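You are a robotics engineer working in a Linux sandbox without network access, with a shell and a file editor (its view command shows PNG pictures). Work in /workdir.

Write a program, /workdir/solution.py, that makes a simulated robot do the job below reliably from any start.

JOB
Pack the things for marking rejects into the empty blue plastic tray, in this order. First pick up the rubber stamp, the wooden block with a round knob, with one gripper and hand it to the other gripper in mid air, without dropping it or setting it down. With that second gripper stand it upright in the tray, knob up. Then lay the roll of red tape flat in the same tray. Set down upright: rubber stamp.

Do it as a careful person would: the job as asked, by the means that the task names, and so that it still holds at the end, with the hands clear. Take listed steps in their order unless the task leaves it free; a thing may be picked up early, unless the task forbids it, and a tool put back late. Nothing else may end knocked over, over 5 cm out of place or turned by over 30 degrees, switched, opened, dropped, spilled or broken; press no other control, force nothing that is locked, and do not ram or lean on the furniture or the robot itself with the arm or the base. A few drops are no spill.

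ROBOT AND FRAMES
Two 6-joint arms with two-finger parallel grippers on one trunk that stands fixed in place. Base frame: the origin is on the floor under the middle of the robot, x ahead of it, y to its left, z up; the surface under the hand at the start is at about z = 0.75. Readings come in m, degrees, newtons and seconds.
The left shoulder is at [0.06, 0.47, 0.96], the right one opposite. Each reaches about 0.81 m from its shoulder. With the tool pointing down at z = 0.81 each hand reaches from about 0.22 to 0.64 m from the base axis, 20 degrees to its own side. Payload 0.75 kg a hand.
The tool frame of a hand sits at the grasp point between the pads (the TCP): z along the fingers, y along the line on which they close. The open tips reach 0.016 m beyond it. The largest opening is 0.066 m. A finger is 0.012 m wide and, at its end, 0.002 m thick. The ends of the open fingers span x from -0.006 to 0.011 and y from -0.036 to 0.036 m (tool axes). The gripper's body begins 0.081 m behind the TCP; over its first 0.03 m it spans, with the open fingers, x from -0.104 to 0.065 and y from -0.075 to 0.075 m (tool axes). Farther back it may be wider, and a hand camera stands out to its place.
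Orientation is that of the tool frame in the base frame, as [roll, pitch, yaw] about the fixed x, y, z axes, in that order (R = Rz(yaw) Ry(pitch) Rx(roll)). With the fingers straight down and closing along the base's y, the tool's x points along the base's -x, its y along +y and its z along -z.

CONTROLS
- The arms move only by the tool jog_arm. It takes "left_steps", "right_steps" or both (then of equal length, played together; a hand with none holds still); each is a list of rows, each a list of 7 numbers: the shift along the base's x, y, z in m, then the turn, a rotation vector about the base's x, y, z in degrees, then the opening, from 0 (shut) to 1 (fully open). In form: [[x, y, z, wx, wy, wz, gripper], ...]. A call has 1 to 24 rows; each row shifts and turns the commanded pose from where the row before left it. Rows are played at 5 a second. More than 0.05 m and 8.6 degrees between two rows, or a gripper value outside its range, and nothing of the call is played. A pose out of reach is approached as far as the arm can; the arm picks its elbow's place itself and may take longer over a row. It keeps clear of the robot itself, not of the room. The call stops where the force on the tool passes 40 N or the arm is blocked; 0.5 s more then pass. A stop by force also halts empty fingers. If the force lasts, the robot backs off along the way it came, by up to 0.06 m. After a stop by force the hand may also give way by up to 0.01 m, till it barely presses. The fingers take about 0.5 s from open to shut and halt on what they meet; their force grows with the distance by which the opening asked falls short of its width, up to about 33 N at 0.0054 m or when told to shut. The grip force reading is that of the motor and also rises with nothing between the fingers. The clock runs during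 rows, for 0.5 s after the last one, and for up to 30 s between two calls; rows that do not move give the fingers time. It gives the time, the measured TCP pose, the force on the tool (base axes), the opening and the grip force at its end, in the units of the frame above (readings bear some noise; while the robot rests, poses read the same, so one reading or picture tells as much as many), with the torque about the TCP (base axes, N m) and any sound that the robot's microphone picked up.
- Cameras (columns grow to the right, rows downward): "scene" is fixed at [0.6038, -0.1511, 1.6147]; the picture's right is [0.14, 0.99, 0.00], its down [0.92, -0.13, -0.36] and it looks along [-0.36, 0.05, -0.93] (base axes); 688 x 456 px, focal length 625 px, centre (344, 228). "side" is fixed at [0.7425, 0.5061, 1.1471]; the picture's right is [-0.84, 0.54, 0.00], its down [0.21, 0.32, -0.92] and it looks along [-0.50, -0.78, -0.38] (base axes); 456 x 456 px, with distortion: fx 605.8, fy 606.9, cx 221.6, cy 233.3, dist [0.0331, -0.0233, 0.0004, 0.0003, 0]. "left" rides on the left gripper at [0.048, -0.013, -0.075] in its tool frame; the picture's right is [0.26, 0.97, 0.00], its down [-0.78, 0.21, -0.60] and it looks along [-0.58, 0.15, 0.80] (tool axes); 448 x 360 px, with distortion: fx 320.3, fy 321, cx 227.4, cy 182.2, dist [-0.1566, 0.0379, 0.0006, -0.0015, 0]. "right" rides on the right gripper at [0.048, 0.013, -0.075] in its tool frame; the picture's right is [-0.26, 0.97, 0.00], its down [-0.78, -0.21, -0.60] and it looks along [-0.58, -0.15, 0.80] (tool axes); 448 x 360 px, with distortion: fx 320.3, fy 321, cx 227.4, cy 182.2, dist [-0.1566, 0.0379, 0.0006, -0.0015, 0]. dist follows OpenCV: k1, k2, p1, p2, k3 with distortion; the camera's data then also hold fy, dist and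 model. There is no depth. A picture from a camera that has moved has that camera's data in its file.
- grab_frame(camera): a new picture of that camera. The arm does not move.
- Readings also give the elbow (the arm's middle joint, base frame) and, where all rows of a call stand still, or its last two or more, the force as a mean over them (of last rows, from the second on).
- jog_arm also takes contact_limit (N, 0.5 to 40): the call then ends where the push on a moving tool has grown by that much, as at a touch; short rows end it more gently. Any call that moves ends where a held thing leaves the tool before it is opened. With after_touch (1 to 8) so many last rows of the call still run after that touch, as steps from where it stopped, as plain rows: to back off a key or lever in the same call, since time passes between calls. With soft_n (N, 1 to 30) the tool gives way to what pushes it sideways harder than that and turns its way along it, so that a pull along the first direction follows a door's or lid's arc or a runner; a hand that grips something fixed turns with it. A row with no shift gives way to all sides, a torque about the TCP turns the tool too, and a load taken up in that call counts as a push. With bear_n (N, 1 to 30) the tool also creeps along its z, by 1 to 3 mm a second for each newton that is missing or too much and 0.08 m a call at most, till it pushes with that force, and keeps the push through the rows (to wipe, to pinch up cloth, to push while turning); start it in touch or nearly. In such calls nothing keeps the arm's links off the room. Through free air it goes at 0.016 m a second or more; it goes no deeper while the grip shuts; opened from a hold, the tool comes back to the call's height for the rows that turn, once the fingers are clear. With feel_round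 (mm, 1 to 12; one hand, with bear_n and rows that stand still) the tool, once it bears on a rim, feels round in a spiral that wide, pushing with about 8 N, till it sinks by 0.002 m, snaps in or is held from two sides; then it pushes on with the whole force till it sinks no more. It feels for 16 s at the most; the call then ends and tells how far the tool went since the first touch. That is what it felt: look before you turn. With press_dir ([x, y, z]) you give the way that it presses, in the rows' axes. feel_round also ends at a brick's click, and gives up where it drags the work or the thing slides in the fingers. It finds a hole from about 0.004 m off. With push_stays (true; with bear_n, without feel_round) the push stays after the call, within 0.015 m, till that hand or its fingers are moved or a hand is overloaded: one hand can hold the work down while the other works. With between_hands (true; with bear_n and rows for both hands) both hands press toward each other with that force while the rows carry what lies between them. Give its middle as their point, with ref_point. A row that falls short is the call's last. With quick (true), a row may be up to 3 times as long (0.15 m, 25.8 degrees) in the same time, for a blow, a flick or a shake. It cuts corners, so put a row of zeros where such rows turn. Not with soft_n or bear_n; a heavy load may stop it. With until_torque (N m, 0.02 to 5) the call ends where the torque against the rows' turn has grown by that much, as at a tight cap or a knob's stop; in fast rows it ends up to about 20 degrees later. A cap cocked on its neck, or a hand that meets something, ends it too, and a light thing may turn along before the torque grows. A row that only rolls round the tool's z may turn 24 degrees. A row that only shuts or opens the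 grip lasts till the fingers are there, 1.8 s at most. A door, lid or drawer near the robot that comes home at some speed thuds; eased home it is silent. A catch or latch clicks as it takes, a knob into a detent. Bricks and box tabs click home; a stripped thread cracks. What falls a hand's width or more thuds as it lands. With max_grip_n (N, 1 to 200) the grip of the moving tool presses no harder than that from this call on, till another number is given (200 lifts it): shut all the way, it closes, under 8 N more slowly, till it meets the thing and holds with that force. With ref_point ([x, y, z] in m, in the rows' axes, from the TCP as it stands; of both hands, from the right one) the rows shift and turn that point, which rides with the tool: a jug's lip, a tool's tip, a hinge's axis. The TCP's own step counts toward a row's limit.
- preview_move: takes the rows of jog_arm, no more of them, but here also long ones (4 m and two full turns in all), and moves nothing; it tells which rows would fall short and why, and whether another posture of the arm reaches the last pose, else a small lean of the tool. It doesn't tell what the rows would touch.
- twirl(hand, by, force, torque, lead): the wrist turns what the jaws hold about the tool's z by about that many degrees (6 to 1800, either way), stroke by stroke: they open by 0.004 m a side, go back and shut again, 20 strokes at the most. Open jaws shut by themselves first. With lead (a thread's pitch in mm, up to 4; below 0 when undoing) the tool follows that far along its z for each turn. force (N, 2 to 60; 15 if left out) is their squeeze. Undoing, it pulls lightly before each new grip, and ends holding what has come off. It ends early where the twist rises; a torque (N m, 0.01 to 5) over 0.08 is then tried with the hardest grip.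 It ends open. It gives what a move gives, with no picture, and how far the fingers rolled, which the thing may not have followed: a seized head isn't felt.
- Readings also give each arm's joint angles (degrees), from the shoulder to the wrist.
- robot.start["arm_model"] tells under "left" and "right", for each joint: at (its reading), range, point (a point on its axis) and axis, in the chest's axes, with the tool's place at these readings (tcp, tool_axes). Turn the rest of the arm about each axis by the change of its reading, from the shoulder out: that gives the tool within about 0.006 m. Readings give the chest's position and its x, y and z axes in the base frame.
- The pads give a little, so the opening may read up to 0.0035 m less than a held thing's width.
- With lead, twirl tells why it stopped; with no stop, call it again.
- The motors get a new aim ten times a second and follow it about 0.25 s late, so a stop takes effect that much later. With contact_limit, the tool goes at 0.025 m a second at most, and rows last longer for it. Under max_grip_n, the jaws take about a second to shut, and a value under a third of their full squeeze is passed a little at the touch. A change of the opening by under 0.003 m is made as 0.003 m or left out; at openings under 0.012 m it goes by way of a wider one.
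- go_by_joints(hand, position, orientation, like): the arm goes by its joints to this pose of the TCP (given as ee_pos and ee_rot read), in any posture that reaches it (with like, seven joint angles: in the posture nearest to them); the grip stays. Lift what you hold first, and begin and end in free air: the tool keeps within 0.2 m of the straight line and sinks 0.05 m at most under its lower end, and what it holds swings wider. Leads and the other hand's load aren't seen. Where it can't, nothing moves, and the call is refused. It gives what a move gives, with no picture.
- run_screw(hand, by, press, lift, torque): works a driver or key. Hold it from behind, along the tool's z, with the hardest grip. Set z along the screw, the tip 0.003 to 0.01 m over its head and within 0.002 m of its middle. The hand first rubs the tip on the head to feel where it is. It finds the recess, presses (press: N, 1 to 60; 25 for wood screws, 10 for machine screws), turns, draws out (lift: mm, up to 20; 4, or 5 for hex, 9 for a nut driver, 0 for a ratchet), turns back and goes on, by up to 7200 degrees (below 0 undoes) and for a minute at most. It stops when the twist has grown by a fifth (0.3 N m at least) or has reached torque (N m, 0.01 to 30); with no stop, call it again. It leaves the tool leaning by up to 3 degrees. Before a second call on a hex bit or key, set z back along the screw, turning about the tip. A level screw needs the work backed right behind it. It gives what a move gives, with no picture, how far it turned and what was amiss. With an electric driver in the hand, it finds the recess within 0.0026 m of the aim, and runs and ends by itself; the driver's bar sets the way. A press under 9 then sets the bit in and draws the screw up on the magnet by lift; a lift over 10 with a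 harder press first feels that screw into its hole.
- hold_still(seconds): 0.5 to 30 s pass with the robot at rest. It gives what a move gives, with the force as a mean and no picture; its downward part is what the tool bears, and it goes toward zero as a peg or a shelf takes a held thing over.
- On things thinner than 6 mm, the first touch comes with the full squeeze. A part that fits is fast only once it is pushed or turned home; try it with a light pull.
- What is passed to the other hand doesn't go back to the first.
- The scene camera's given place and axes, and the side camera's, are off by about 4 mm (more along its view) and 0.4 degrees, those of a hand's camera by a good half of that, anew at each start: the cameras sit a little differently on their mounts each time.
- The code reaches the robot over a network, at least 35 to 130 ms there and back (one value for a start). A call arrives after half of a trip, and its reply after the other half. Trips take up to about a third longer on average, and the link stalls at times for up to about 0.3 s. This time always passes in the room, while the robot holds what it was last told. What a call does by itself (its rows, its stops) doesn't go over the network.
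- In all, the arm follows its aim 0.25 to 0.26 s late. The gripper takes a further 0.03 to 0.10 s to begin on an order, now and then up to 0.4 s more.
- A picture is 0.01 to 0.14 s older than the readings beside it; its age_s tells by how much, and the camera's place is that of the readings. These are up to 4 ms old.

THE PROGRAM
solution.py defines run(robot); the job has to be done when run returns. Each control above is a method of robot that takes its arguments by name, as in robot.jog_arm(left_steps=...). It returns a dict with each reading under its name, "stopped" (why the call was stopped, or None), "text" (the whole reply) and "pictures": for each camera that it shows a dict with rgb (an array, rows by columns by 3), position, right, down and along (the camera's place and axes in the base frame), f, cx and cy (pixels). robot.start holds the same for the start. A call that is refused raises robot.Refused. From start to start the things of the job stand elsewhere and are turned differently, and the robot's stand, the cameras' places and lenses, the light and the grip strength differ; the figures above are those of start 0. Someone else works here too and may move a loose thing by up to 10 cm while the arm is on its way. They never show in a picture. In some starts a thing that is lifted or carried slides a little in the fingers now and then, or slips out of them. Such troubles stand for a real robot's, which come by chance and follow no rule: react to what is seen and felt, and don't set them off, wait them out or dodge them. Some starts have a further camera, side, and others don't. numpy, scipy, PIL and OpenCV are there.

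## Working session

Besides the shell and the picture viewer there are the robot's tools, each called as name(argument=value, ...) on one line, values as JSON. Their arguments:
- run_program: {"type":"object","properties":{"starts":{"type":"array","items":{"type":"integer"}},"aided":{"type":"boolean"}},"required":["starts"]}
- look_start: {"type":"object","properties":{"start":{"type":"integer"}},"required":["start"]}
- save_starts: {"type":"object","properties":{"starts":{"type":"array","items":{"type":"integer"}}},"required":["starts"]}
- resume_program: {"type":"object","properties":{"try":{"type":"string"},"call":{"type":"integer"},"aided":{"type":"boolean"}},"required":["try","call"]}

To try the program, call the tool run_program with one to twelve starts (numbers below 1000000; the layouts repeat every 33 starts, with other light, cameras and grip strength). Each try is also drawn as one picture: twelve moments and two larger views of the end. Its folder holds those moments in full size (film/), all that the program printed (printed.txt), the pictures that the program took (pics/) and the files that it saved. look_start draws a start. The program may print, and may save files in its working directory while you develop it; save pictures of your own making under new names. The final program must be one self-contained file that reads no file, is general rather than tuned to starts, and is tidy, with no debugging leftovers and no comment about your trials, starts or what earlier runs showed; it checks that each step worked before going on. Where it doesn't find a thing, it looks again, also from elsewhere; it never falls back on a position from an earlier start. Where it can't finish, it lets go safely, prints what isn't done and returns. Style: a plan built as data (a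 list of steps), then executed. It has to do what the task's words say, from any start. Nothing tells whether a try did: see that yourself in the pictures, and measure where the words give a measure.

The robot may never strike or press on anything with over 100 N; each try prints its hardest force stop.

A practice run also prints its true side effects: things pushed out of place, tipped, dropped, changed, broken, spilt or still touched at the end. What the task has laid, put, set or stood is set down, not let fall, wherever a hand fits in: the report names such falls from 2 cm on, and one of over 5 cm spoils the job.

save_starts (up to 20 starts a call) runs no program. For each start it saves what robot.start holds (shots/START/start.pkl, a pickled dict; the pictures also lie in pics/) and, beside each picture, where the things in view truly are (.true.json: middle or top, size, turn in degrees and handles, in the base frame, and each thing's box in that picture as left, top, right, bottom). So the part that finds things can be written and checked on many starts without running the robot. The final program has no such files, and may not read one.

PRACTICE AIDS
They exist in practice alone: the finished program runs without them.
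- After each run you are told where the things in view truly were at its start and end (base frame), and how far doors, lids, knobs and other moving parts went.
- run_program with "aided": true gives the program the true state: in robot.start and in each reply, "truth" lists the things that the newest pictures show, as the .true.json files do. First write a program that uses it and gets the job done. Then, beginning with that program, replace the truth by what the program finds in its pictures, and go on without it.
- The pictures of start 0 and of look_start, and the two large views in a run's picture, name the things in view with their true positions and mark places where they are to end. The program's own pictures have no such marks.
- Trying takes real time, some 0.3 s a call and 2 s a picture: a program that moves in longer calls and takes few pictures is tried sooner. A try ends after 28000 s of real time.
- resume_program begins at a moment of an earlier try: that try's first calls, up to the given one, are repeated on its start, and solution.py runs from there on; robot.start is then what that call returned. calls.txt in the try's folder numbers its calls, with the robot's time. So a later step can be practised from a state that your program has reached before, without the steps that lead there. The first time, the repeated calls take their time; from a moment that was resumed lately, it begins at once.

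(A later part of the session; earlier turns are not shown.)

```bash
cd /workdir; cat src/c_vision.py
```

```text
# ---------------------------------------------------------------- vision

class View:
    """An undistorted picture with its camera."""

    BORDER = 32

    def __init__(self, picture):
        rgb = np.asarray(picture["rgb"], np.float32) / 255
        self.position = np.asarray(picture["position"], float)
        self.axes = np.array([picture["right"], picture["down"], picture["along"]], float)
        self.focal = picture["f"]
        self.centre = np.array([picture["cx"], picture["cy"]]) + self.BORDER
        self.size = np.array(rgb.shape[1::-1]) + 2 * self.BORDER
        lens = np.array([[self.focal, 0, picture["cx"]],
                         [0, picture.get("fy", self.focal), picture["cy"]], [0, 0, 1]])
        pinhole = np.array([[self.focal, 0, self.centre[0]],
                            [0, self.focal, self.centre[1]], [0, 0, 1]])
        maps = cv2.initUndistortRectifyMap(lens, np.asarray(picture.get("dist", np.zeros(5)), float),
                                           None, pinhole, tuple(map(int, self.size)), cv2.CV_32FC1)
        inside = cv2.remap(np.ones(rgb.shape[:2], np.float32), *maps, cv2.INTER_LINEAR) > 0.99
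        self.rgb = cv2.GaussianBlur(
            cv2.remap(rgb, *maps, cv2.INTER_LINEAR, borderMode=cv2.BORDER_REPLICATE), (0, 0), 0.8)
        hue, sat, val = cv2.split(cv2.cvtColor(self.rgb, cv2.COLOR_RGB2HSV))
        self.hsv = ((hue + 60) % 360 - 60, sat, val)
        self.inside = inside.astype(np.float32)
        self.known = np.float32(self.inside * (1 - robot_grey(*self.hsv)))
        self.contrast = self.rgb @ np.float32([[1, 0.5, 0.12], [-1, 0.5, 0.12], [0, -1, 0.12]])
        self.masks = {}

    def mask(self, colour):
        if colour not in self.masks:
            self.masks[colour] = np.float32(colour(*self.hsv) * self.inside)
        return self.masks[colour]

    def depth(self, points):
        return (points - self.position) @ self.axes[2]

    def project(self, points):
        local = (points - self.position) @ self.axes.T
        return self.focal * local[..., :2] / np.maximum(local[..., 2:], 0.01) + self.centre

    def ray(self, pixel):
        return np.append((pixel - self.centre) / self.focal, 1) @ self.axes

    def sample(self, image, pixels):
        columns, rows = np.clip(np.round(pixels).astype(int), 0, self.size - 1).T
        return image[rows, columns]

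    def on_level(self, image, z):
        """Where the rays through the image's set pixels meet this height."""
        rows, columns = np.nonzero(image)
        slopes = (np.column_stack([columns, rows]) - self.centre) / self.focal
        rays = slopes @ self.axes[:2] + self.axes[2]
        return self.position + rays * ((z - self.position[2]) / np.minimum(rays[:, 2:], -0.05))

    def outline(self, points):
        """Those corners of a convex part that make up its outline in the picture."""
        return points[cv2.convexHull(np.float32(self.project(points)), returnPoints=False)[:, 0]]


@dataclass
class Sighting:
    """A thing's pose, how well colours and edges bear it out, and the share of it in sight."""
    pose: np.ndarray
    colour: float = 0.0
    edges: float = 0.0
    shown: float = 0.0

    def beats(self, colour, edges):
        return self.colour > colour and self.edges > edges


def outlines(view, thing, where):
    """The corner points in space of each part's outline and of the hole, with the thing inside."""
    loops = [view.outline(apply(where, part)) for part in thing.parts]
    return loops if thing.hole is None else loops + [view.outline(apply(where, thing.hole))[::-1]]


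def silhouette(view, thing, loops, corner, size, cell=1):
    image = np.zeros(size[::-1], np.uint8)
    for index, loop in enumerate(loops):
        polygon = np.round((view.project(loop) / cell - corner) * 16).astype(np.int32)
        cv2.fillConvexPoly(image, polygon, int(index < len(thing.parts)), shift=4)
    return image


def window(image, corner, size, cell):
    """A cut-out of the image, counted in cells of so many pixels."""
    return cv2.warpAffine(image, np.float32([[1 / cell, 0, -corner[0]], [0, 1 / cell, -corner[1]]]),
                          tuple(map(int, size)), flags=cv2.INTER_NEAREST)


def match(view, thing, where, reach, on_level=False):
    """Slide the thing's silhouette over the picture by up to reach and score its colours."""
    middle = apply(where, thing.middle)
    depth = view.depth(middle)
    if depth < 0.04:
        return Sighting(where)
    loops = outlines(view, thing, where)
    pixels = np.clip(view.project(np.vstack(loops)), -view.size / 2, 1.5 * view.size)
    cell = max(1, int(np.ptp(pixels, axis=0).max() / 45))
    band = int(np.clip(7 * MM * view.focal / depth / cell, 3, 6))
    slide = int(reach * view.focal / depth / cell)
    corner = np.floor(pixels.min(0) / cell).astype(int) - band
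    size = np.ceil(pixels.max(0) / cell).astype(int) + band - corner
    colour = window(view.mask(thing.colour), corner - slide, size + 2 * slide, cell)
    body = silhouette(view, thing, loops, corner, size, cell)
    around = cv2.dilate(body, cv2.getStructuringElement(cv2.MORPH_ELLIPSE, (2 * band + 1,) * 2)) - body
    if colour.sum() <= 0.1 * body.sum() or not around.any():
        return Sighting(where)
    known = np.maximum(window(view.known, corner - slide, size + 2 * slide, cell), colour)

    def share(image, region):
        return cv2.matchTemplate(image, np.float32(region / region.sum()), cv2.TM_CCORR)

    shown = share(known, body)
    score = (1.1 * share(colour, body) / (shown + 0.1)
             - 0.8 * share(colour, around) / (share(known, around) + 0.1))
    row, column = np.unravel_index(np.argmax(score), score.shape)
    ray = view.ray(view.project(middle) + cell * np.array([column - slide, row - slide]))
    if on_level:
        depth = (middle[2] - view.position[2]) / min(ray[2], -0.05)
    return Sighting(shifted(where, view.position + depth * ray - middle),
                    colour=float(score[row, column]), shown=float(shown[row, column]))


def contour(view, thing, where):
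    """Points in space along the silhouette's border, and their outward normals in the picture."""
    loops = outlines(view, thing, where)
    spacing = np.clip(view.focal * 1.2 * MM / view.depth(apply(where, thing.middle)), 1.5, 4)
    points, normals = [], []
    for loop in loops:
        sides = np.roll(loop, -1, 0) - loop
        steps = view.project(loop + sides) - view.project(loop)
        lengths = np.linalg.norm(steps, axis=1) + 1e-9
        ends = np.cumsum(lengths)
        along = np.arange(spacing / 2, ends[-1], max(spacing, ends[-1] / 600))
        side = np.searchsorted(ends, along)
        points.append(loop[side] + sides[side] * (1 - (ends[side] - along) / lengths[side])[:, None])
        normals.append(steps[side, ::-1] * (1, -1) / lengths[side, None])
    points, normals = np.vstack(points), np.vstack(normals)
    body = silhouette(view, thing, loops, np.zeros(2), view.size)
    free = view.sample(body, view.project(points) + 2 * normals) == 0
    return points[free], normals[free]


def edge_offsets(view, thing, pixels, normals, reach):
    """How far along each normal the thing's colour ends, how clearly, and whether that shows."""
    steps = np.arange(-reach - 5, reach + 6)
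    grid = np.float32(pixels[:, None] + steps[None, :, None] * normals[:, None])
    contrast, colour, known, inside = (
        cv2.remap(image, grid[..., 0], grid[..., 1], cv2.INTER_LINEAR)
        for image in (view.contrast, view.mask(thing.colour), view.known, view.inside))

    def mean(profile, offsets):
        return np.mean([profile[:, 5 + k:len(steps) - 5 + k] for k in offsets], axis=0)

    jump = np.linalg.norm(mean(contrast, (1, 2)) - mean(contrast, (-1, -2)), axis=2)
    merit = (jump * mean(colour, (-2, -3, -4)) * (1 - 0.75 * mean(colour, (3, 4, 5)))
             * (mean(inside, (-5, 5)) > 0.99) * np.exp(-0.5 * (steps[5:-5] / reach) ** 2))
    rows = np.arange(len(pixels))
    best = np.clip(merit.argmax(1), 1, 2 * reach - 1)
    before, peak, after = (jump[rows, best + k] for k in (-1, 0, 1))
    fraction = np.clip((after - before) / np.maximum(4 * peak - 2 * (before + after), 1e-6), -1, 1)
    weight = np.clip(merit[rows, best] / 0.08, 0, 1) * (0.4 + 0.6 * mean(known, (3, 4, 5))[rows, best])
    shows = np.maximum(known, colour)[:, reach + 2] > 0.5
    return best - reach + fraction, weight, shows


def refine(view, thing, where, prior, doubt):
    """Fit the outline to the picture's edges; doubt is the prior's spread (3 x m, 3 x degrees)."""
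    stiffness = np.diag(1 / np.asarray(doubt, float) ** 2)
    edges = 0.0
    scale = np.clip(view.focal / view.depth(apply(where, thing.middle)) * MM, 0.8, 2.5)
    for reach in (7, 7, 5, 5, 4, 3, 2, 2):
        reach = max(3, int(reach * scale))
        middle = apply(where, thing.middle)
        points, normals = contour(view, thing, where)
        if len(points) < 20:
            return where, 0.0
        offset, weight, shows = edge_offsets(view, thing, view.project(points), normals, reach)
        local = (points - view.position) @ view.axes.T
        slope = np.column_stack([normals, -np.sum(normals * local[:, :2], 1) / local[:, 2]])
        slope = slope * view.focal / np.maximum(local[:, 2:], 0.01) @ view.axes
        jacobian = np.hstack([slope, np.radians(np.cross(points - middle, slope))])
        pull = np.append(apply(prior, thing.middle) - middle, turn_between(where, prior))
        change = np.zeros(6)
        for _ in range(5):
            misfit = offset - jacobian @ change
            trust = 0.1 * weight / (1 + (misfit / max(1, reach / 4)) ** 2)
            change = np.linalg.solve(jacobian.T * trust @ jacobian + stiffness,
                                     jacobian.T * trust @ offset + stiffness @ pull)
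        where = pose(middle + change[:3], turn(change[3:])) @ shifted(where, -middle)
        edges = np.sum((np.abs(misfit) < 1 + scale / 2) & (weight > 0.2) & shows) / (shows.sum() + 10)
    return where, float(edges)


def sight(view, thing, guesses, reach, doubt, on_level=False):
    """The pose within reach of one of the guesses that fits the picture best."""
    matches = [(match(view, thing, guess, reach, on_level), guess) for guess in guesses]
    best = Sighting(pose())
    for found, guess in sorted(matches, key=lambda pair: -pair[0].colour)[:6]:
        if found.colour > 0.2:
            where, edges = refine(view, thing, found.pose, guess, doubt)
            fitted = match(view, thing, where, 0)
            if fitted.colour + edges > best.colour + best.edges:
                best = Sighting(where, fitted.colour, edges, fitted.shown)
    return best


def search_bench(view, thing):
    """Look for a thing at rest anywhere on the working part of the bench."""
    tile = 0.1
    coloured = view.on_level(view.mask(thing.colour) > 0.5, BENCH_Z + thing.middle[2])[:, :2]
    guesses = [shifted(rest, (*centre, BENCH_Z))
               for centre in product(np.arange(0.3, 0.75, tile), np.arange(-0.4, 0.25, tile))
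               if np.sum(np.abs(coloured - centre).max(1) < 0.7 * tile) > 60
               for rest in thing.rests]
    return sight(view, thing, guesses, 0.7 * tile, (0.1, 0.1, 1e-4, 0.01, 0.01, 20), True)


class Bench:
    """The bench's top as a picture shows it: its outline, its free places and its clutter."""

    def __init__(self, view, places):
        mat = np.uint8(view.mask(teal) > 0.5)
        self.outline = cv2.convexHull(np.float32(view.on_level(erode(mat, 7), BENCH_Z)[:, :2]))
        bare = mat | np.uint8(view.mask(white) > 0.5)
        for thing, where in places.items():
            loops = outlines(view, thing, where)[:len(thing.parts)]
            bare |= 1 - erode(1 - silhouette(view, thing, loops, np.zeros(2), view.size), 13)
        cluttered = erode(np.uint8(view.inside) & (1 - bare), 5)
        grid = np.array([(x, y, BENCH_Z) for x in np.arange(0.2, 0.75, 0.012)
                         for y in np.arange(-0.45, 0.25, 0.012) if self.inland((x, y)) > 0])
        self.clutter = grid[view.sample(cluttered, view.project(grid + CLUTTER_HEIGHT / 2 * UP)) > 0]
        self.clutter += CLUTTER_HEIGHT * UP
        self.free = grid[view.sample(erode(bare, 5), view.project(grid)) > 0]

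    def inland(self, point):
        """How far a point lies within the outline."""
        return cv2.pointPolygonTest(self.outline, (float(point[0]), float(point[1])), True)


def erode(image, width):
    return cv2.erode(image, np.ones((width, width), np.uint8))


def floor_marks(view, tray):
    """Places on the tray's floor where something dark lies, such as a cord."""
    points = apply(tray, MM * np.array(list(product(range(-92, 93, 2), range(-62, 63, 2), [6]))))
    inside, _, sat, val = (view.sample(image, view.project(points)) for image in (view.inside, *view.hsv))
    dark = (val < 0.45 * np.median(val)) & (sat < 0.5) & (inside > 0)
    return points[dark][::max(1, dark.sum() // 60)]
```

```bash
cd /workdir; cat src/d_body.py src/e_grasps.py
```

```text
# ---------------------------------------------------------------- the robot's body and reach

FULL_OPENING = 66 * MM


def skin(parts, spacing):
    """Points spread over the faces of convex parts."""
    points = []
    for part in parts:
        for a, b, c in part[ConvexHull(part).simplices]:
            count = int(max(map(np.linalg.norm, (a - b, b - c, c - a))) / spacing) + 2
            s, t = np.meshgrid(*[np.linspace(0, 1, count)] * 2)
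            keep = s + t <= 1.001
            points.append(a + np.outer(s[keep], b - a) + np.outer(t[keep], c - a))
    points = np.vstack(points)
    return points[np.unique(np.round(points / spacing), axis=0, return_index=True)[1]]


class Solid:
    """Convex parts that can tell how far points are from them."""

    def __init__(self, parts, spacing):
        self.corners = np.vstack(parts)
        self.points = skin(parts, spacing)
        faces = [np.unique(ConvexHull(part).equations.round(5), axis=0) for part in parts]
        self.faces = np.vstack(faces)
        self.firsts = np.cumsum([0] + [len(planes) for planes in faces[:-1]])

    def clearance(self, where, points):
        if not len(points):
            return 1.0
        heights = apply(inverse(where), points) @ self.faces[:, :3].T + self.faces[:, 3]
        return np.maximum.reduceat(heights, self.firsts, axis=1).min()

    def height(self, where):
        return apply(where, self.corners)[:, 2].min() - BENCH_Z


def finger(side, opening):
    """One finger, as sections (z, x from, x to, y from, y to) in mm in the tool frame."""
    sections = [(16, -3, 8, 0, 2), (0, -8, 11, 0, 7), (-40, -25, 20, 2, 22), (-60, -32, 30, 4, 24),
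                (-81, -24, 24, 4, 24)]
    return np.array([(x * MM, side * (y * MM + opening / 2), z * MM) for z, x0, x1, y0, y1 in sections
                     for x, y in product((x0, x1), (y0, y1))])


HOUSING_PARTS = [
    box((-28, 28), (-75, 75), (-115, -81)),
    box((-32, 32), (-35, 35), (-225, -115)),
    box((28, 65), (-23, 23), (-95, -72)),
    box((-104, -28), (-23, 23), (-135, -92)),
]
HOUSING = Solid(HOUSING_PARTS, 12 * MM)


@lru_cache(maxsize=None)
def gripper(opening):
    return Solid(HOUSING_PARTS + [finger(-1, opening), finger(1, opening)], 7 * MM)


@lru_cache(maxsize=None)
def solid(thing):
    """The room that a thing takes up, whichever of its ends points forward."""
    if thing is TRAY:
        walls = [box((-100, 100), (y - 1.5, y + 1.5), (0, 30)) for y in (-68.5, 68.5)]
        return Solid(walls + [box((x - 1.5, x + 1.5), (-70, 70), (0, 30)) for x in (-98.5, 98.5)], 7 * MM)
    turned = [part * (-1, -1, 1) for part in thing.parts]
    return Solid(thing.parts + turned, (12 if thing is BOTTLE else 7) * MM)


def shortfall(value, least, ample):
    """Cost of a margin: nothing when it is ample, 1 at the least that will do, steep below that."""
    lack = max(0.0, (ample - value) / (ample - least))
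    return lack ** 2 + (10 * lack if lack > 1 else 0)


class ArmModel:
    """Where an arm's elbow and wrist are for a tool pose, and how near its limits it is then."""

    def __init__(self, model, chest):
        points = np.asarray(model["point"], float) + chest
        self.shoulder, elbow, wrist = points[[1, 3, 5]]
        self.upper = np.linalg.norm(elbow - self.shoulder)
        self.fore = np.linalg.norm(wrist - elbow)
        self.hand = np.linalg.norm(np.asarray(model["tcp"]) + chest - wrist)
        self.most_pitch = angle_between(elbow - self.shoulder, UP) + model["range"][1][1] - model["at"][1]

    def joints(self, tool):
        wrist = backed(tool, self.hand)[:3, 3]
        span = wrist - self.shoulder
        length = np.linalg.norm(span)
        hinge = np.cross(UP, span) / np.linalg.norm(span[:2])
        cosine = (self.upper ** 2 + length ** 2 - self.fore ** 2) / (2 * self.upper * length)
        cosine = min(cosine, 1.0)
        raised = cosine * span + np.sqrt(1 - cosine ** 2) * np.cross(span, hinge)
        return self.shoulder + self.upper * raised / length, wrist, hinge

    def pitch(self, tool):
        """The upper arm's angle from the vertical."""
        elbow, _, hinge = self.joints(tool)
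        return np.degrees(np.arctan2(np.cross(hinge, UP) @ (elbow - self.shoulder), elbow[2] - self.shoulder[2]))

    def strain(self, tool):
        """Cost of a pose for being near full stretch, a straight wrist or a joint's end."""
        elbow, wrist, hinge = self.joints(tool)
        bend_axis = np.cross(wrist - elbow, tool[:3, 2])
        bend = angle_between(wrist - elbow, tool[:3, 2])
        slack = self.upper + self.fore - np.linalg.norm(wrist - self.shoulder)
        return (shortfall(slack, 15 * MM, 50 * MM)
                + shortfall(self.most_pitch - angle_between(elbow - self.shoulder, UP), 3, 10)
                + shortfall(bend, 10, 25) + shortfall(126 - bend, 5, 15)
                + shortfall(175 - angle_between(hinge, bend_axis), 30, 60)
                + shortfall(175 - angle_between(bend_axis, tool[:3, 1]), 15, 40))

    def clearance(self, tool, opening, points):
        """Distance of the gripper and the forearm from the points."""
        if not len(points):
            return 1.0
        elbow, wrist, _ = self.joints(tool)
        share = np.clip((points - elbow) @ (wrist - elbow) / self.fore ** 2, 0, 1)
        forearm = np.linalg.norm(points - elbow - np.outer(share, wrist - elbow), axis=1).min() - 40 * MM
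        return min(forearm, gripper(opening).clearance(tool, points))


# ---------------------------------------------------------------- choosing grasps and places

TRAY_FLOOR = 2 * MM
TRAY_INSIDE = MM * np.array([97.0, 67.0])
TAPE_RADIUS = 31 * MM
TAPE_WALL = 23.5 * MM
BLOCK_OPENING = 56 * MM
RELEASE = {STAMP: 44 * MM, TAPE: 34 * MM}
HOLDING = {STAMP: (22 * MM, 34 * MM), TAPE: (10 * MM, 21 * MM)}
NO_POINTS = np.zeros((0, 3))
HALF_TURN = pose(axes=turn(UP * 180))
TOO_COSTLY = 60


def knob_grasp(heading, lean):
    """The tool on the knob, in the stamp's frame."""
    return backed(pointing(KNOB, heading, lean), 1 * MM)


def block_grasp(lean=40):
    """The tool astride the block's forward end, leaning away from the knob."""
    return pointing(MM * np.array([28, 0, 19]), 180, lean)


def wall_grasp(heading, lean, side):
    """The tool on the roll's wall, with one finger in the hole and the other outside."""
    tool = pointing((0, 0, 0), 0, lean)
    fingertip = apply(tool, MM * np.array([2.5, 0, 16]))
    aim = np.array([0.1 * MM * lean, side * TAPE_WALL, 7 * MM])
    return pose(axes=turn(UP * heading)) @ shifted(tool, aim - fingertip)


def cheapest(options):
    """The (cost, choice) pair of least cost."""
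    return min(options, key=lambda option: option[0], default=(np.inf, None))


def best_few(options, count):
    return sorted(options, key=lambda option: option[0])[:count]


def hands_apart(giver, taker):
    """Clearance between the two grippers while the taker closes in and the giver lets go."""
    stages = [(31 * MM, backed(taker, 15 * MM), BLOCK_OPENING), (31 * MM, taker, BLOCK_OPENING),
              (31 * MM, taker, 30 * MM), (RELEASE[STAMP], taker, 30 * MM)]
    return min(gripper(opening).clearance(tool, apply(giver, gripper(giver_opening).points))
               for giver_opening, tool, opening in stages)


def choose_block_end(giver):
    """The giver's pose on the stamp, seen from the block's end that leaves the taker most room."""
    return cheapest((shortfall(hands_apart(turned, block_grasp()), 3 * MM, 14 * MM), turned)
                    for turned in (giver, HALF_TURN @ giver))


@lru_cache(maxsize=None)
def handover_cost(heading, lean):
    return choose_block_end(knob_grasp(heading, lean))[0]


def hand_cost(arm, tool, opening, tall, low, clutter=45 * MM):
    """Cost of a tool pose: the arm's strain and its nearness to tall things and to low ones."""
    return (arm.strain(tool) + shortfall(arm.clearance(tool, opening, tall), 10 * MM, 40 * MM)
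            + shortfall(gripper(opening).clearance(tool, low), 3 * MM, 15 * MM)
            + shortfall(HOUSING.height(tool), clutter - 12 * MM, clutter + 8 * MM))


def choose_knob_grasp(arm, stamp, tall, low):
    options = []
    for heading, lean in product(range(0, 360, 10), (45, 50, 55, 60)):
        tool = stamp @ knob_grasp(heading, lean)
        if arm.strain(tool) < TOO_COSTLY:
            off_length = abs((heading + 90) % 180 - 90)
            cost = (hand_cost(arm, tool, FULL_OPENING, tall, low) + handover_cost(off_length, lean)
                    + 0.5 * hand_cost(arm, backed(tool, 70 * MM), FULL_OPENING, tall, low)
                    + 0.3 * (off_length / 90) ** 2 + 0.006 * abs(lean - 55))
            options.append((cost, knob_grasp(heading, lean)))
    return cheapest(options)


def choose_meeting(giver, taker, grasp, bench, tall):
    """The pose over the bench at which the stamp, in this grasp of the giver, is offered."""
    def tools(stamp):
        return (giver, stamp @ grasp), (taker, stamp @ block_grasp())

    def strain(stamp):
        inland = cv2.pointPolygonTest(bench, tuple(stamp[:2, 3]), True)
        return (sum(arm.strain(tool) for arm, tool in tools(stamp))
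                + 0.5 * (angle_between(stamp[:3, 2], UP) / 24) ** 2
                + shortfall(inland, 20 * MM, 100 * MM))

    def crowding(stamp):
        return sum(0.5 * arm.strain(backed(tool, 60 * MM))
                   + shortfall(HOUSING.height(tool), 60 * MM, 90 * MM)
                   + sum(shortfall(arm.clearance(backed(tool, back), BLOCK_OPENING, tall), 30 * MM, 70 * MM)
                         for back in (0, 60 * MM))
                   for arm, tool in tools(stamp))

    stamps = [pose((x, y, BENCH_Z + 75 * MM), turn((0, tilt, 0)) @ turn(UP * yaw))
              for x, y, yaw, tilt in product(np.arange(0.36, 0.5, 0.04), np.arange(-0.16, 0, 0.04),
                                             range(40, 141, 10), (0, -12, -24))]
    return cheapest((cost + crowding(stamp), stamp)
                    for cost, stamp in best_few(((strain(stamp), stamp) for stamp in stamps), 150))


def wall_margins(tray, points):
    return (TRAY_INSIDE - np.abs(apply(inverse(tray), points)[:, :2])).min(1)


def level_distances(spots, points):
    """For each spot, how far the nearest of the points is, seen from above."""
    if not len(points):
        return np.ones(len(spots))
    return np.linalg.norm(spots[:, None, :2] - points[None, :, :2], axis=2).min(1)


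def footprint(thing, where):
    points = solid(thing).points
    return apply(where, points[points[:, 2] < 4 * MM])


def place_options(arm, thing, grasp, tray, taken, tall, tilts=(0, 8, -8, 16, -16, 24, -24)):
    """For each free spot in the tray, the best pose for the thing there, with its cost."""
    walls = apply(tray, solid(TRAY).points)
    toward = heading_of(tray[:3, 3] - arm.shoulder) - heading_of(grasp[:3, 1]) + 90
    stances = []
    for tilt in tilts:
        stance = pose(axes=turn(tilt * grasp[:3, 1]))
        lowest = min(0, apply(stance, thing.parts[0])[:, 2].min())
        stances.append(((tilt / 14) ** 2, shifted(stance, -lowest * UP)))

    def crowding(tool):
        return (shortfall(gripper(RELEASE[thing]).clearance(tool, walls), 2 * MM, 15 * MM)
                + shortfall(arm.clearance(tool, RELEASE[thing], tall), 8 * MM, 35 * MM))

    options = []
    for x, y in product(range(-60, 61, 12), range(-30, 31, 12)):
        ways = []
        for swing in range(-45, 46, 15):
            level = pose(apply(tray, (x * MM, y * MM, TRAY_FLOOR)), turn(UP * (toward + swing)))
            foot = footprint(thing, level)
            margin = min(wall_margins(tray, foot).min(), level_distances(foot, taken).min())
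            if margin > 4 * MM:
                cost = shortfall(margin, 6 * MM, 26 * MM) + 0.1 * (swing / 45) ** 2
                ways += [(cost + tilted + arm.strain(level @ stance @ grasp), level @ stance)
                         for tilted, stance in stances]
        if ways:
            options.append(cheapest((cost + crowding(where @ grasp), where)
                                    for cost, where in best_few(ways, 5)))
    return options


def leave_room_for_tape(arm, options, tray, taken, tall):
    """The stamp's options, each with the added cost of then laying the tape beside it."""
    layings = best_few(((cost, tape, tape @ grasp)
                        for grasp in (wall_grasp(0, 40, side) for side in (-1, 1))
                        for cost, tape in place_options(arm, TAPE, grasp, tray, taken, tall)), 80)

    def laying_cost(stamp):
        points = apply(stamp, solid(STAMP).points)
        gaps = level_distances(np.array([tape[:3, 3] for _, tape, _ in layings]), points) - TAPE_RADIUS
        return min((cost + shortfall(free, 6 * MM, 24 * MM)
                    + shortfall(gripper(RELEASE[TAPE]).clearance(tool, points), 8 * MM, 35 * MM)
                    for (cost, _, tool), free in zip(layings, gaps) if free > 4 * MM), default=20)

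    return [(cost + laying_cost(stamp), stamp) for cost, stamp in options] if layings else options


def choose_wall_grasp(arm, tape, tray, taken, tall, low):
    """The most upright grasp on the roll that also reaches its place in the tray."""
    opening, outward = RELEASE[TAPE], heading_of(tape[:3, 3] - arm.shoulder)
    options = []
    for lean, side in product(range(10, 41, 6), (-1, 1)):
        tilts = (0, 8, 16) if lean == 40 else (0,)
        placing, _ = cheapest(place_options(arm, TAPE, wall_grasp(0, lean, side), tray, taken, tall, tilts))
        for swing in range(-120, 121, 15):
            grasp = wall_grasp(outward + swing - heading_of(tape[:3, 0]), lean, side)
            if arm.strain(tape @ grasp) < TOO_COSTLY:
                cost = (hand_cost(arm, tape @ grasp, opening, tall, low, 35 * MM)
                        + 0.5 * hand_cost(arm, backed(tape @ grasp, 80 * MM), opening, tall, low))
                options.append((cost + placing + (lean / 40) ** 2 + 0.2 * (swing / 90) ** 2, grasp))
    return cheapest(options)
```

```bash
cd /workdir; cat src/f_hand.py src/g_job.py
```

```text
# ---------------------------------------------------------------- moving a hand

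class Setback(Exception):
    """A step did not work."""


def expect(condition, complaint):
    if not condition:
        raise Setback(complaint)


class Hand:
    """One arm with its gripper, and the thing in it with its pose in the tool frame."""

    def __init__(self, robot, side, readings):
        self.robot, self.side, self.readings = robot, side, readings
        self.arm = ArmModel(readings["arm_model"][side], np.asarray(readings["chest position"]))
        self.asked_opening = FULL_OPENING
        self.sinking = True
        self.load = None
        self.held = pose()

    @property
    def tool(self):
        angles = self.readings[self.side + "_ee_rot"]
        return pose(self.readings[self.side + "_ee_pos"],
                    Rotation.from_euler("xyz", angles, degrees=True).as_matrix())

    @property
    def opening(self):
        return self.readings[self.side + "_opening"]

    @property
    def grasp(self):
        return inverse(self.held)

    def feel_load(self):
        """Forget the load if the fingers have closed past it."""
        if self.load and self.opening < 0.6 * HOLDING[self.load][0]:
            self.load = None

    def play(self, steps):
        """Play steps of shift and turn."""
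        grip = min(1.0, self.asked_opening / FULL_OPENING)
        rows = [[float(value) for value in (*step, grip)] for step in steps]
        load, pitch = self.load, self.arm.pitch(self.tool)
        for first in range(0, len(rows), 24):
            self.readings.update(self.robot.jog_arm(**{self.side + "_steps": rows[first:first + 24]}))
            self.feel_load()
            expect(self.load is load, f"the {self.side} hand has lost its load")
            expect(not self.readings["stopped"], f"the {self.side} arm was stopped: {self.readings['stopped']}")
        if abs(self.arm.pitch(self.tool) - pitch) > 0.2:
            self.sinking = self.arm.pitch(self.tool) > pitch

    def jog(self, goal, speed):
        """One straight, eased move from the pose that is read to the goal."""
        way = np.append(goal[:3, 3] - self.tool[:3, 3], turn_between(self.tool, goal))
        count = int(max(np.linalg.norm(way[:3]) / (0.2 * speed), np.linalg.norm(way[3:]) / 6)) + 1
        shares = np.array([0.35, 0.7] + [1] * (count - 2) + [0.7, 0.35] if count > 2 else [1] * count)
        self.play(np.outer(shares / shares.sum(), way))

    def take_up_slack(self):
        """Raise the command at the shoulder till the arm, which friction holds back, follows."""
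        height, shoulder = self.tool[2, 3], self.arm.shoulder
        for share in (1.2, 0.5, 0.5, 0.5, 0.5, 0.5, 0.5):
            hinge = self.arm.joints(self.tool)[2]
            self.jog(pose(shoulder, turn(-share * hinge)) @ shifted(self.tool, -shoulder), 0.1)
            if self.tool[2, 3] > height + 1.5 * MM:
                break
        self.sinking = False

    def move(self, goal, speed, tolerance=12 * MM):
        """Go to the goal, and make up for the soft joints till the readings are within tolerance."""
        if self.sinking and self.arm.pitch(goal) < self.arm.pitch(self.tool) - 0.5:
            self.take_up_slack()
        for _ in range(6):
            self.jog(goal, speed)
            if gap(self.tool, goal) < tolerance and twist(self.tool, goal) < 3:
                return
        expect(gap(self.tool, goal) < tolerance + 6 * MM and twist(self.tool, goal) < 5,
               f"the {self.side} arm fell short of its goal")

    def lower(self, lowest):
        """Sink in short steps, at most to this height; whether something bears the hand up."""
        heights = [self.tool[2, 3]]
        while heights[-1] > lowest:
            self.play([(0, 0, -1.5 * MM, 0, 0, 0)] * 2)
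            heights.append(self.tool[2, 3])
            if len(heights) > 2 and heights[-3] - heights[-1] < 2 * MM:
                return True
        return False

    def grip(self, opening):
        if opening > 0:
            self.load = None
        if opening != self.asked_opening:
            self.asked_opening = opening
            self.play(np.zeros((3, 6)))

    def wait(self, seconds):
        self.readings.update(self.robot.hold_still(seconds=seconds))
        self.feel_load()


# ---------------------------------------------------------------- the job

PARKED = {"left": pointing((0.30, 0.27, 1.05), -40, 15), "right": pointing((0.28, -0.33, 1.07), 30, 10)}
HUB = {"left": np.array([0.36, 0.10, 1.0]), "right": np.array([0.33, -0.17, 1.0])}
LOOKOUTS = {"left": [pointing((0.36, 0.08, 1.02), heading, 5) for heading in (-10, -55)],
            "right": [pointing((0.35, -0.20, 1.03), heading, 5) for heading in (45, 0, -35)]}
FREE, LADEN, NEAR = 0.13, 0.09, 0.05
FIRST_DOUBT = (20 * MM,) * 3 + (4,) * 3
LATER_DOUBT = (4 * MM,) * 3 + (1.5,) * 3
CLEAR_VIEW = {STAMP: (0.6, 0.5), TAPE: (0.6, 0.45), TRAY: (0.6, 0.45), BOTTLE: (0.3, 0.35)}
CLOSE_VIEW = {STAMP: (0.45, 0.4), TAPE: (0.55, 0.35), TRAY: (0.25, 0.25)}


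class Job:
    """What is known of the bench, and the steps of the job."""

    def __init__(self, robot):
        self.robot = robot
        readings = dict(robot.start)
        self.left, self.right = (Hand(robot, side, readings) for side in ("left", "right"))
        self.places = {}
        self.bench = None
        self.marks = NO_POINTS

    # ---- looking

    def view(self, camera):
        return View(self.robot.grab_frame(camera=camera)["pictures"][camera])

    def points(self, *things):
        return np.vstack([NO_POINTS] + [apply(self.places[thing], solid(thing).points)
                                        for thing in things if thing in self.places])

    def views_of_bench(self):
        """Ever more pictures of the bench: from the fixed cameras, then from the empty hands."""
        yield self.view("scene")
        for hand in (self.left, self.right):
            self.park(hand)
        yield self.view("scene")
        if "side" in self.robot.start["pictures"]:
            yield self.view("side")
        for hand in (self.right, self.left):
            for lookout in [] if hand.load else LOOKOUTS[hand.side]:
                self.travel(hand, lookout)
                yield self.view(hand.side)
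            self.park(hand)

    def find(self, *things):
        """Find the things on the bench, looking again and from elsewhere for those not seen."""
        missing = set(things)
        for view in self.views_of_bench():
            if self.bench is None:
                self.bench = bench_outline(view)
            for thing in list(missing):
                found = search_bench(view, thing)
                if found.beats(*CLEAR_VIEW[thing]):
                    self.places[thing] = found.pose
                    missing.remove(thing)
                    if thing is TRAY and not len(self.marks):
                        self.marks = floor_marks(view, found.pose)
            if not missing:
                return
        expect(missing <= {BOTTLE}, "cannot see the " + " or the ".join(thing.name for thing in missing))

    def watch(self, *things):
        """Make sure that the things, as far as the arms leave them in sight, have not been moved."""
        view = self.view("scene")
        for thing in things:
            found = search_bench(view, thing)
            if thing in self.places and found.beats(*CLEAR_VIEW[thing]) and found.shown > 0.5:
                moved = displacement(thing, self.places[thing], found.pose) > 12 * MM
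                expect(not moved, f"the {thing.name} has been moved")

    def check_load(self, hand):
        """See how the load sits in the hand, where it may have slid or swivelled."""
        thing = hand.load
        guesses = [pose(axes=turn((0, swivel, 0))) @ hand.held for swivel in (0, -12, 12, -25, 25, -40, 40)]
        found = sight(self.view(hand.side), thing, [hand.tool @ guess for guess in guesses],
                      10 * MM, (4 * MM,) * 3 + (5,) * 3)
        expect(found.beats(*CLOSE_VIEW[thing]), f"the {thing.name} is not seen in the {hand.side} hand")
        held, hand.held = hand.held, inverse(hand.tool) @ found.pose
        return displacement(thing, held, hand.held)

    # ---- moving

    def travel(self, hand, goal):
        """Go to the goal by the route that keeps farthest from things and from the arm's limits."""
        start, obstacles = hand.tool, self.points(*self.places)

        def hazard(tool):
            room = hand.arm.clearance(tool, FULL_OPENING, obstacles)
            if hand.load:
                room = min(room, solid(hand.load).clearance(tool @ hand.held, obstacles))
            return shortfall(room, 10 * MM, 50 * MM) + 0.3 * hand.arm.strain(tool)

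        def leg(a, b):
            length = gap(a, b) + 2 * MM * twist(a, b)
            shares = np.linspace(0, 1, int(length / 0.04) + 3)
            return length * (0.2 + np.mean([hazard(between(a, b, share)) for share in shares]))

        halfway = between(start, goal, 0.5)
        stages = [[shifted(start, 0.06 * UP), backed(start, 0.06)],
                  [pose(position, turn(righting * np.cross(halfway[:3, 2], -UP)) @ halfway[:3, :3])
                   for position in (halfway[:3, 3], halfway[:3, 3] + 0.06 * UP, HUB[hand.side])
                   for righting in (0, 20, 40)],
                  [shifted(goal, 0.06 * UP), backed(goal, 0.06)], [goal]]
        routes = [(0.0, [start])]
        for stage in stages:
            routes += [cheapest((cost + leg(route[-1], via) + 0.005, route + [via]) for cost, route in routes)
                       for via in stage]
        for waypoint in routes[-1][1][1:]:
            hand.move(waypoint, LADEN if hand.load else FREE, 15 * MM)

    def park(self, hand):
        if gap(hand.tool, PARKED[hand.side]) > 30 * MM:
            self.travel(hand, PARKED[hand.side])

    def close_in(self, hand, thing, where, grasp, stages):
        """Step toward a grasp on a thing, sighting it anew before each stage; its last pose."""
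        reach, doubt = 50 * MM, FIRST_DOUBT
        for distance in stages:
            found = sight(self.view(hand.side), thing, [where], reach, doubt)
            expect(found.beats(*CLOSE_VIEW[thing]) and gap(found.pose, where) < 1.2 * reach,
                   f"the {thing.name} is not where it was")
            where, reach, doubt = found.pose, 10 * MM, LATER_DOUBT
            goal = backed(where @ grasp, distance)
            if gap(hand.tool, goal) > 2.5 * MM:
                hand.move(goal, NEAR, 2 * MM)
        return where

    def take(self, hand, thing, where):
        """Shut the fingers on the thing at this pose."""
        held = inverse(hand.tool) @ where
        hand.grip(0)
        least, most = HOLDING[thing]
        expect(least < hand.opening < most, f"the {hand.side} hand missed the {thing.name}")
        hand.load, hand.held = thing, held

    def release(self, hand, thing):
        """Open the fingers just clear of the thing and draw the hand back along them."""
        hand.grip(RELEASE[thing])
        for distance in (15 * MM, 55 * MM):
            hand.move(backed(hand.tool, distance), NEAR, 4 * MM)

    # ---- the steps

    def survey(self):
        for hand in (self.left, self.right):
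            self.park(hand)
        self.find(STAMP, TAPE, TRAY, BOTTLE)

    def pick(self, hand, thing):
        self.find(thing, TRAY)
        where = self.places[thing]
        if thing is STAMP:
            cost, grasp = choose_knob_grasp(hand.arm, where, self.points(BOTTLE), self.points(TRAY, TAPE))
        else:
            cost, grasp = choose_wall_grasp(hand.arm, where, self.places[TRAY],
                                            np.vstack([self.marks, self.points(STAMP)]),
                                            self.points(BOTTLE, STAMP), self.points(TRAY))
        expect(grasp is not None, f"the {thing.name} is out of reach")
        hand.grip(FULL_OPENING)
        self.travel(hand, backed(where @ grasp, 90 * MM))
        self.watch(thing)
        where = self.close_in(hand, thing, where, grasp, [50 * MM])
        hand.grip(FULL_OPENING if thing is STAMP else RELEASE[TAPE])
        where = self.close_in(hand, thing, where, grasp, [25 * MM, 0, 0])
        self.take(hand, thing, where)
        del self.places[thing]
        hand.move(shifted(hand.tool, 65 * MM * UP), NEAR)
        self.check_load(hand)

    def pick_stamp(self):
        if self.right.load is not STAMP:
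            self.pick(self.right, STAMP)

    def hand_over(self):
        giver, taker = self.right, self.left
        if taker.load is not STAMP:
            self.pick_stamp()
            self.check_load(giver)
            _, grasp = choose_block_end(giver.grasp)
            giver.held = inverse(grasp)
            _, meeting = choose_meeting(giver.arm, taker.arm, grasp, self.bench, self.points(BOTTLE))
            self.travel(giver, meeting @ grasp)
            expect(self.check_load(giver) < 12 * MM, "the stamp has shifted in the right hand")
            stamp = giver.tool @ giver.held
            taker.grip(BLOCK_OPENING)
            self.travel(taker, backed(stamp @ block_grasp(), 90 * MM))
            stamp = self.close_in(taker, STAMP, stamp, block_grasp(), [55 * MM, 25 * MM, 0, 0])
            self.take(taker, STAMP, stamp)
        self.release(giver, STAMP)
        self.park(giver)

    def put_in_tray(self, hand, thing):
        if hand.load is not thing:
            self.pick(hand, thing)
        self.find(TRAY)
        self.check_load(hand)
        tray = self.places[TRAY]
        taken, tall = np.vstack([self.marks, self.points(STAMP, TAPE)]), self.points(BOTTLE, STAMP)
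        options = place_options(hand.arm, thing, hand.grasp, tray, taken, tall)
        if thing is STAMP:
            options = leave_room_for_tape(self.right.arm, options, tray, taken, tall)
        _, where = cheapest(options)
        expect(where is not None, f"there is no room for the {thing.name} in the tray")
        spot = inverse(tray) @ where
        hover = shifted(where @ hand.grasp, 55 * MM * UP)
        self.travel(hand, backed(hover, 75 * MM))
        self.watch(TRAY)
        expect(self.check_load(hand) < 10 * MM, f"the {thing.name} has shifted in the {hand.side} hand")
        tray = self.close_in(hand, TRAY, tray, shifted(spot @ hand.grasp, 55 * MM * UP), [35 * MM, 0])
        self.check_load(hand)
        tool = tray @ spot @ hand.grasp
        hand.move(shifted(tool, 35 * MM * UP), NEAR, 3 * MM)
        hand.move(shifted(tool, 18 * MM * UP), NEAR, 3 * MM)
        touched = hand.lower(tool[2, 3] - 25 * MM)
        print("touch", touched, (hand.tool - tool)[:3, 3].round(4) * 1000)
        self.check_load(hand)
        self.release(hand, thing)
        self.park(hand)
        self.find(thing, TRAY)
        print("spot", (spot[:2, 3] * 1000).round(), ((inverse(self.places[TRAY]) @ self.places[thing])[:2, 3] * 1000).round())

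    def withdraw(self):
        """Draw both hands away from whatever they were at."""
        for hand in (self.left, self.right):
            hand.wait(0.5)
            if gap(hand.tool, PARKED[hand.side]) > 30 * MM and not hand.load:
                hand.grip(max(hand.asked_opening, RELEASE[TAPE], hand.opening + 12 * MM))
                hand.move(backed(hand.tool, 60 * MM), NEAR)
                self.park(hand)


def run(robot):
    job = Job(robot)
    plan = [(job.survey,), (job.pick_stamp,), (job.hand_over,), (job.put_in_tray, job.left, STAMP),
            (job.pick, job.right, TAPE), (job.put_in_tray, job.right, TAPE)]
    for action, *arguments in plan:
        print(action.__name__)
        for _ in range(3):
            try:
                action(*arguments)
                break
            except Setback as setback:
                print("SETBACK", setback)
                job.withdraw()
        else:
            return
```

```bash
cd /workdir; cat dev/build.sh dev/tail.py dev/util.py dev/show.py dev/t_plan.py
```

```text
#!/bin/bash
# build.sh [tail]  -> dev/sol.py (library) and solution.py (with optional dev tail)
cd /workdir; cat src/[a-z]_*.py > dev/sol.py
if [ "$1" = lib ]; then exit; fi
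cp dev/sol.py solution.py
if [ -n "$1" ]; then cat dev/$1 >> solution.py; fi


# ---- dev instrumentation
import pickle as _pk, traceback as _tb, sys as _sys, time as _tm, builtins as _bi
_LOG=[]; _SIGHTS=[]; _OUT=open('trace.txt','w')
def _t(*a): _bi.print(*a,file=_OUT,flush=True)
def print(*a):
    _t('>>',*a); _bi.print('#%d'%len(_LOG),*a)
class _Proxy:
    def __init__(s,r): s._r=r; s.start=r.start; s.Refused=r.Refused; s.n=0
    def __getattr__(s,name):
        f=getattr(s._r,name)
        def g(**k):
            r=f(**k); s.n+=1; _LOG.append((name,k,{a:b for a,b in r.items()}))
            if name=='jog_arm':
                h='left' if 'left_steps' in k else 'right'; rows=np.array(k[h+'_steps'])
                extra=[l for l in r['text'].split('\n') if l.split(':')[0] not in _KEYS and 'joints allow' not in l and l.strip()]
                _t('   #%d %s n%d d%s w%s g%.2f -> %s F%s op%.1f %s'%(s.n,h[0],len(rows),np.round(rows[:,:3].sum(0)*1e3).astype(int),np.round(rows[:,3:6].sum(0)).astype(int),rows[-1,6],np.round(np.array(r[h+'_ee_pos'])*1e3,1),np.round(r[h+'_ft_force']).astype(int),r[h+'_opening']*1e3,r['stopped'] or ''), *extra)
                if extra: _bi.print('#%d'%s.n,*[e[:150] for e in extra])
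            return r
        return g
_KEYS={'clock','chest position','chest axes'}|{h+'_'+k for h in ('left','right') for k in ('ee_pos','ee_rot','ft_force','torque','opening','grip_force','joint angles','elbow','mean force')}
_sight=sight
def sight(view,thing,guesses,*a,**k):
    f=_sight(view,thing,guesses,*a,**k)
    g=min(guesses,key=lambda q:gap(q,f.pose)+1e-3*twist(q,f.pose),default=pose()) if len(guesses)>7 or not guesses else guesses[0]
    tr=[t for t in _LOG[-1][2].get('truth',[]) if t['name'].split()[-1]==thing.name.split()[-1]] if _LOG else []
    _t('  SEE %d %s %s @%s d%s w%s c%.2f e%.2f s%.2f'%(len(_SIGHTS),_LOG[view.call][1].get('camera'),thing.name,np.round(f.pose[:3,3]*1e3).astype(int),np.round((f.pose[:3,3]-g[:3,3])*1e3,1),np.round(turn_between(g,f.pose),1),f.colour,f.edges,f.shown),*[(t['centre'],t.get('yaw'),t.get('tilt'),t.get('foot_top_z')) for t in tr])
    _SIGHTS.append(dict(call=getattr(view,'call',None),thing=thing.name,pose=f.pose,guesses=guesses,args=a,kw=k,q=(f.colour,f.edges,f.shown)))
    return f
_View=View
class View(_View):
    def __init__(s,p):
        super().__init__(p); s.call=len(_LOG)-1
_run=run
def run(robot):
    t0=_tm.time()
    try: _run(_Proxy(robot))
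    except Exception: _tb.print_exc(file=_sys.stdout)
    finally:
        _pk.dump((_LOG,_SIGHTS,dict(robot.start)),open('log.pkl','wb')); _bi.print('real %.0f s cpu %.0f s'%(_tm.time()-t0,_tm.process_time()))
import pickle,cv2,numpy as np,json,glob
def grid(ims,n,path,size=None):
    if size: ims=[cv2.resize(i,size,interpolation=cv2.INTER_CUBIC) for i in ims]
    h=max(i.shape[0] for i in ims); w=max(i.shape[1] for i in ims)
    ims=[cv2.copyMakeBorder(i,0,h-i.shape[0],0,w-i.shape[1],0) for i in ims]
    while len(ims)%n: ims.append(np.zeros_like(ims[0]))
    cv2.imwrite(path,np.vstack([np.hstack(ims[i:i+n]) for i in range(0,len(ims),n)]))
def bgr(p): return np.ascontiguousarray(p['rgb'][:,:,::-1])
def shot(s): return pickle.load(open(f'/workdir/shots/{s}/start.pkl','rb'))
def truth(s):
    T={}
    for f in glob.glob(f'/workdir/shots/{s}/pics/*.true.json'):
        for t in json.load(open(f))['things']: T[t['name']]=t
    return T
def axes(p): return np.array([p['right'],p['down'],p['along']])
def proj(p,X):
    c=(np.atleast_2d(X)-p['position'])@axes(p).T
    x,y=c[:,0]/c[:,2],c[:,1]/c[:,2]
    k=p.get('dist',np.zeros(5)); r2=x*x+y*y; g=1+k[0]*r2+k[1]*r2**2+k[4]*r2**3
    return np.column_stack([p['f']*(x*g+2*k[2]*x*y+k[3]*(r2+2*x*x))+p['cx'],p.get('fy',p['f'])*(y*g+k[2]*(r2+2*y*y)+2*k[3]*x*y)+p['cy']])
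def rays(p,uv):
    K=np.array([[p['f'],0,p['cx']],[0,p.get('fy',p['f']),p['cy']],[0,0,1]])
    n=cv2.undistortPoints(np.asarray(uv,float).reshape(-1,1,2),K,np.asarray(p.get('dist',np.zeros(5)),float)).reshape(-1,2)
    return np.column_stack([n,np.ones(len(n))])@np.linalg.inv(axes(p)).T
def overlay(view,items,scale=1):
    import sol
    im=np.ascontiguousarray((np.clip(view.rgb*view.inside[...,None],0,1)**0.8*255).astype(np.uint8)[:,:,::-1])
    if scale!=1: im=cv2.resize(im,None,fx=scale,fy=scale,interpolation=cv2.INTER_CUBIC)
    for th,P,*c in items:
        px=view.project(sol.contour(view,th,P)[0])
        for u in (px+0.5)*scale-0.5:
            x,y=np.round(u).astype(int)
            if 0<=x<im.shape[1] and 0<=y<im.shape[0]: im[y,x]=c[0] if c else (255,255,0)
    return im
NAMES={'stamp':'rubber stamp','tape':'insulating tape','tray':'finished goods tray','spray bottle':'flux cleaner spray'}

def rd(r,h):
    import sol
    return sol.pose(r[h+'_ee_pos'],sol.Rotation.from_euler('xyz',r[h+'_ee_rot'],degrees=True).as_matrix())
def load(run):
    d=glob.glob(f'/workdir/runs/{int(run):03d}_*')[0]
    return pickle.load(open(d+'/log.pkl','rb'))
def readings(L,call):
    for n,k,r in L[call::-1]:
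        if 'left_ee_pos' in r: return r
# show.py run [first last] : overlays of sightings
from util import *
import sol,sys
d=glob.glob(f'/workdir/runs/{int(sys.argv[1]):03d}_*')[0]
L,S,st=pickle.load(open(d+'/log.pkl','rb'))
TH={t.name:t for t in (sol.STAMP,sol.TAPE,sol.TRAY,sol.BOTTLE)}
idx=eval(sys.argv[2]) if len(sys.argv)>2 else range(len(S))
out=[]
for i in idx:
    s=S[i]; p=list(L[s['call']][2]['pictures'].values())[0]; v=sol.View(p)
    im=overlay(v,[(TH[s['thing']],s['pose'])])[16:-16,16:-16]
    if im.shape[1]>480: im=cv2.resize(im,(480,int(480*im.shape[0]/im.shape[1])),interpolation=cv2.INTER_AREA)
    im=np.ascontiguousarray(im[:392]); cv2.putText(im,'%d %s %.2f %.2f %.2f'%(i,s['thing'],*s['q']),(5,20),0,.6,(0,255,255),2); out.append(im)
grid(out,4,'/workdir/dev/a.png')
from util import *
from sol import *
import time,sys
d=shot(0); R=ArmModel(d['arm_model']['right'],np.array(d['chest position'])); Lf=ArmModel(d['arm_model']['left'],np.array(d['chest position']))
def P(T,n,dy=0): t=T[n]; return flat(*t['centre'][:2],t['yaw']+dy)
def lean(t): return angle_between(t[:3,2],-UP)
def slack(a,t): return 1e3*(a.upper+a.fore-np.linalg.norm(a.joints(t)[1]-a.shoulder))
for s in eval(sys.argv[1]):
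    t0=time.time()
    T=truth(s); st=P(T,'rubber stamp'); tp=P(T,'insulating tape'); tr=P(T,'finished goods tray',90); bo=shifted(P(T,'flux cleaner spray',180),(-.006,-.006,0))
    bench=bench_outline(View(shot(s)['pictures']['scene']))
    tall=apply(bo,solid(BOTTLE).points); low=np.vstack([apply(tr,solid(TRAY).points),apply(tp,solid(TAPE).points)])
    c,g=choose_knob_grasp(R,st,tall,low); tool=st@g
    c2,g=choose_block_end(g)
    line='%2d pick c%.1f h%3.0f d%3.0f l%.0f clr%3.0f'%(s,c,heading_of(tool[:3,2]),heading_of(g[:3,2]),lean(tool),1e3*R.clearance(tool,FULL_OPENING,tall))
    c,m=choose_meeting(R,Lf,g,bench,tall)
    line+=' |meet c%.1f %.2f %.2f y%3.0f t%2.0f'%(c,*m[:2,3],heading_of(m[:3,0]),angle_between(m[:3,2],UP))
    c,p=cheapest(leave_room_for_tape(R,place_options(Lf,STAMP,block_grasp(),tr,NO_POINTS,tall),tr,NO_POINTS,tall)); u=apply(inverse(tr),p[:3,3])*1e3
    line+=' |put c%.1f %3.0f %3.0f t%.0f w%2.0f s%2.0f'%(c,u[0],u[1],angle_between(p[:3,2],UP),1e3*gripper(.044).clearance(p@block_grasp(),apply(tr,solid(TRAY).points)),slack(Lf,p@block_grasp()))
    sp=apply(p,solid(STAMP).points); tall2=np.vstack([tall,sp])
    c,g=choose_wall_grasp(R,tp,tr,sp,tall2,apply(tr,solid(TRAY).points)); tool=tp@g
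    c2,q=cheapest(place_options(R,TAPE,g,tr,sp,tall2)); u=apply(inverse(tr),q[:3,3])*1e3
    line+=' |tape c%.1f h%3.0f l%.0f clr%3.0f c%.1f %3.0f %3.0f t%2.0f w%2.0f st%2.0f s%2.0f'%(c,heading_of(tool[:3,2]),lean(tool),1e3*R.clearance(tool,.034,tall),c2,u[0],u[1],angle_between(q[:3,2],UP),1e3*gripper(.034).clearance(q@g,apply(tr,solid(TRAY).points)),1e3*gripper(.034).clearance(q@g,sp),slack(R,q@g))
    print(line[:2]+line[line.index(' |put'):],'%.0fs'%(time.time()-t0),flush=True)
```

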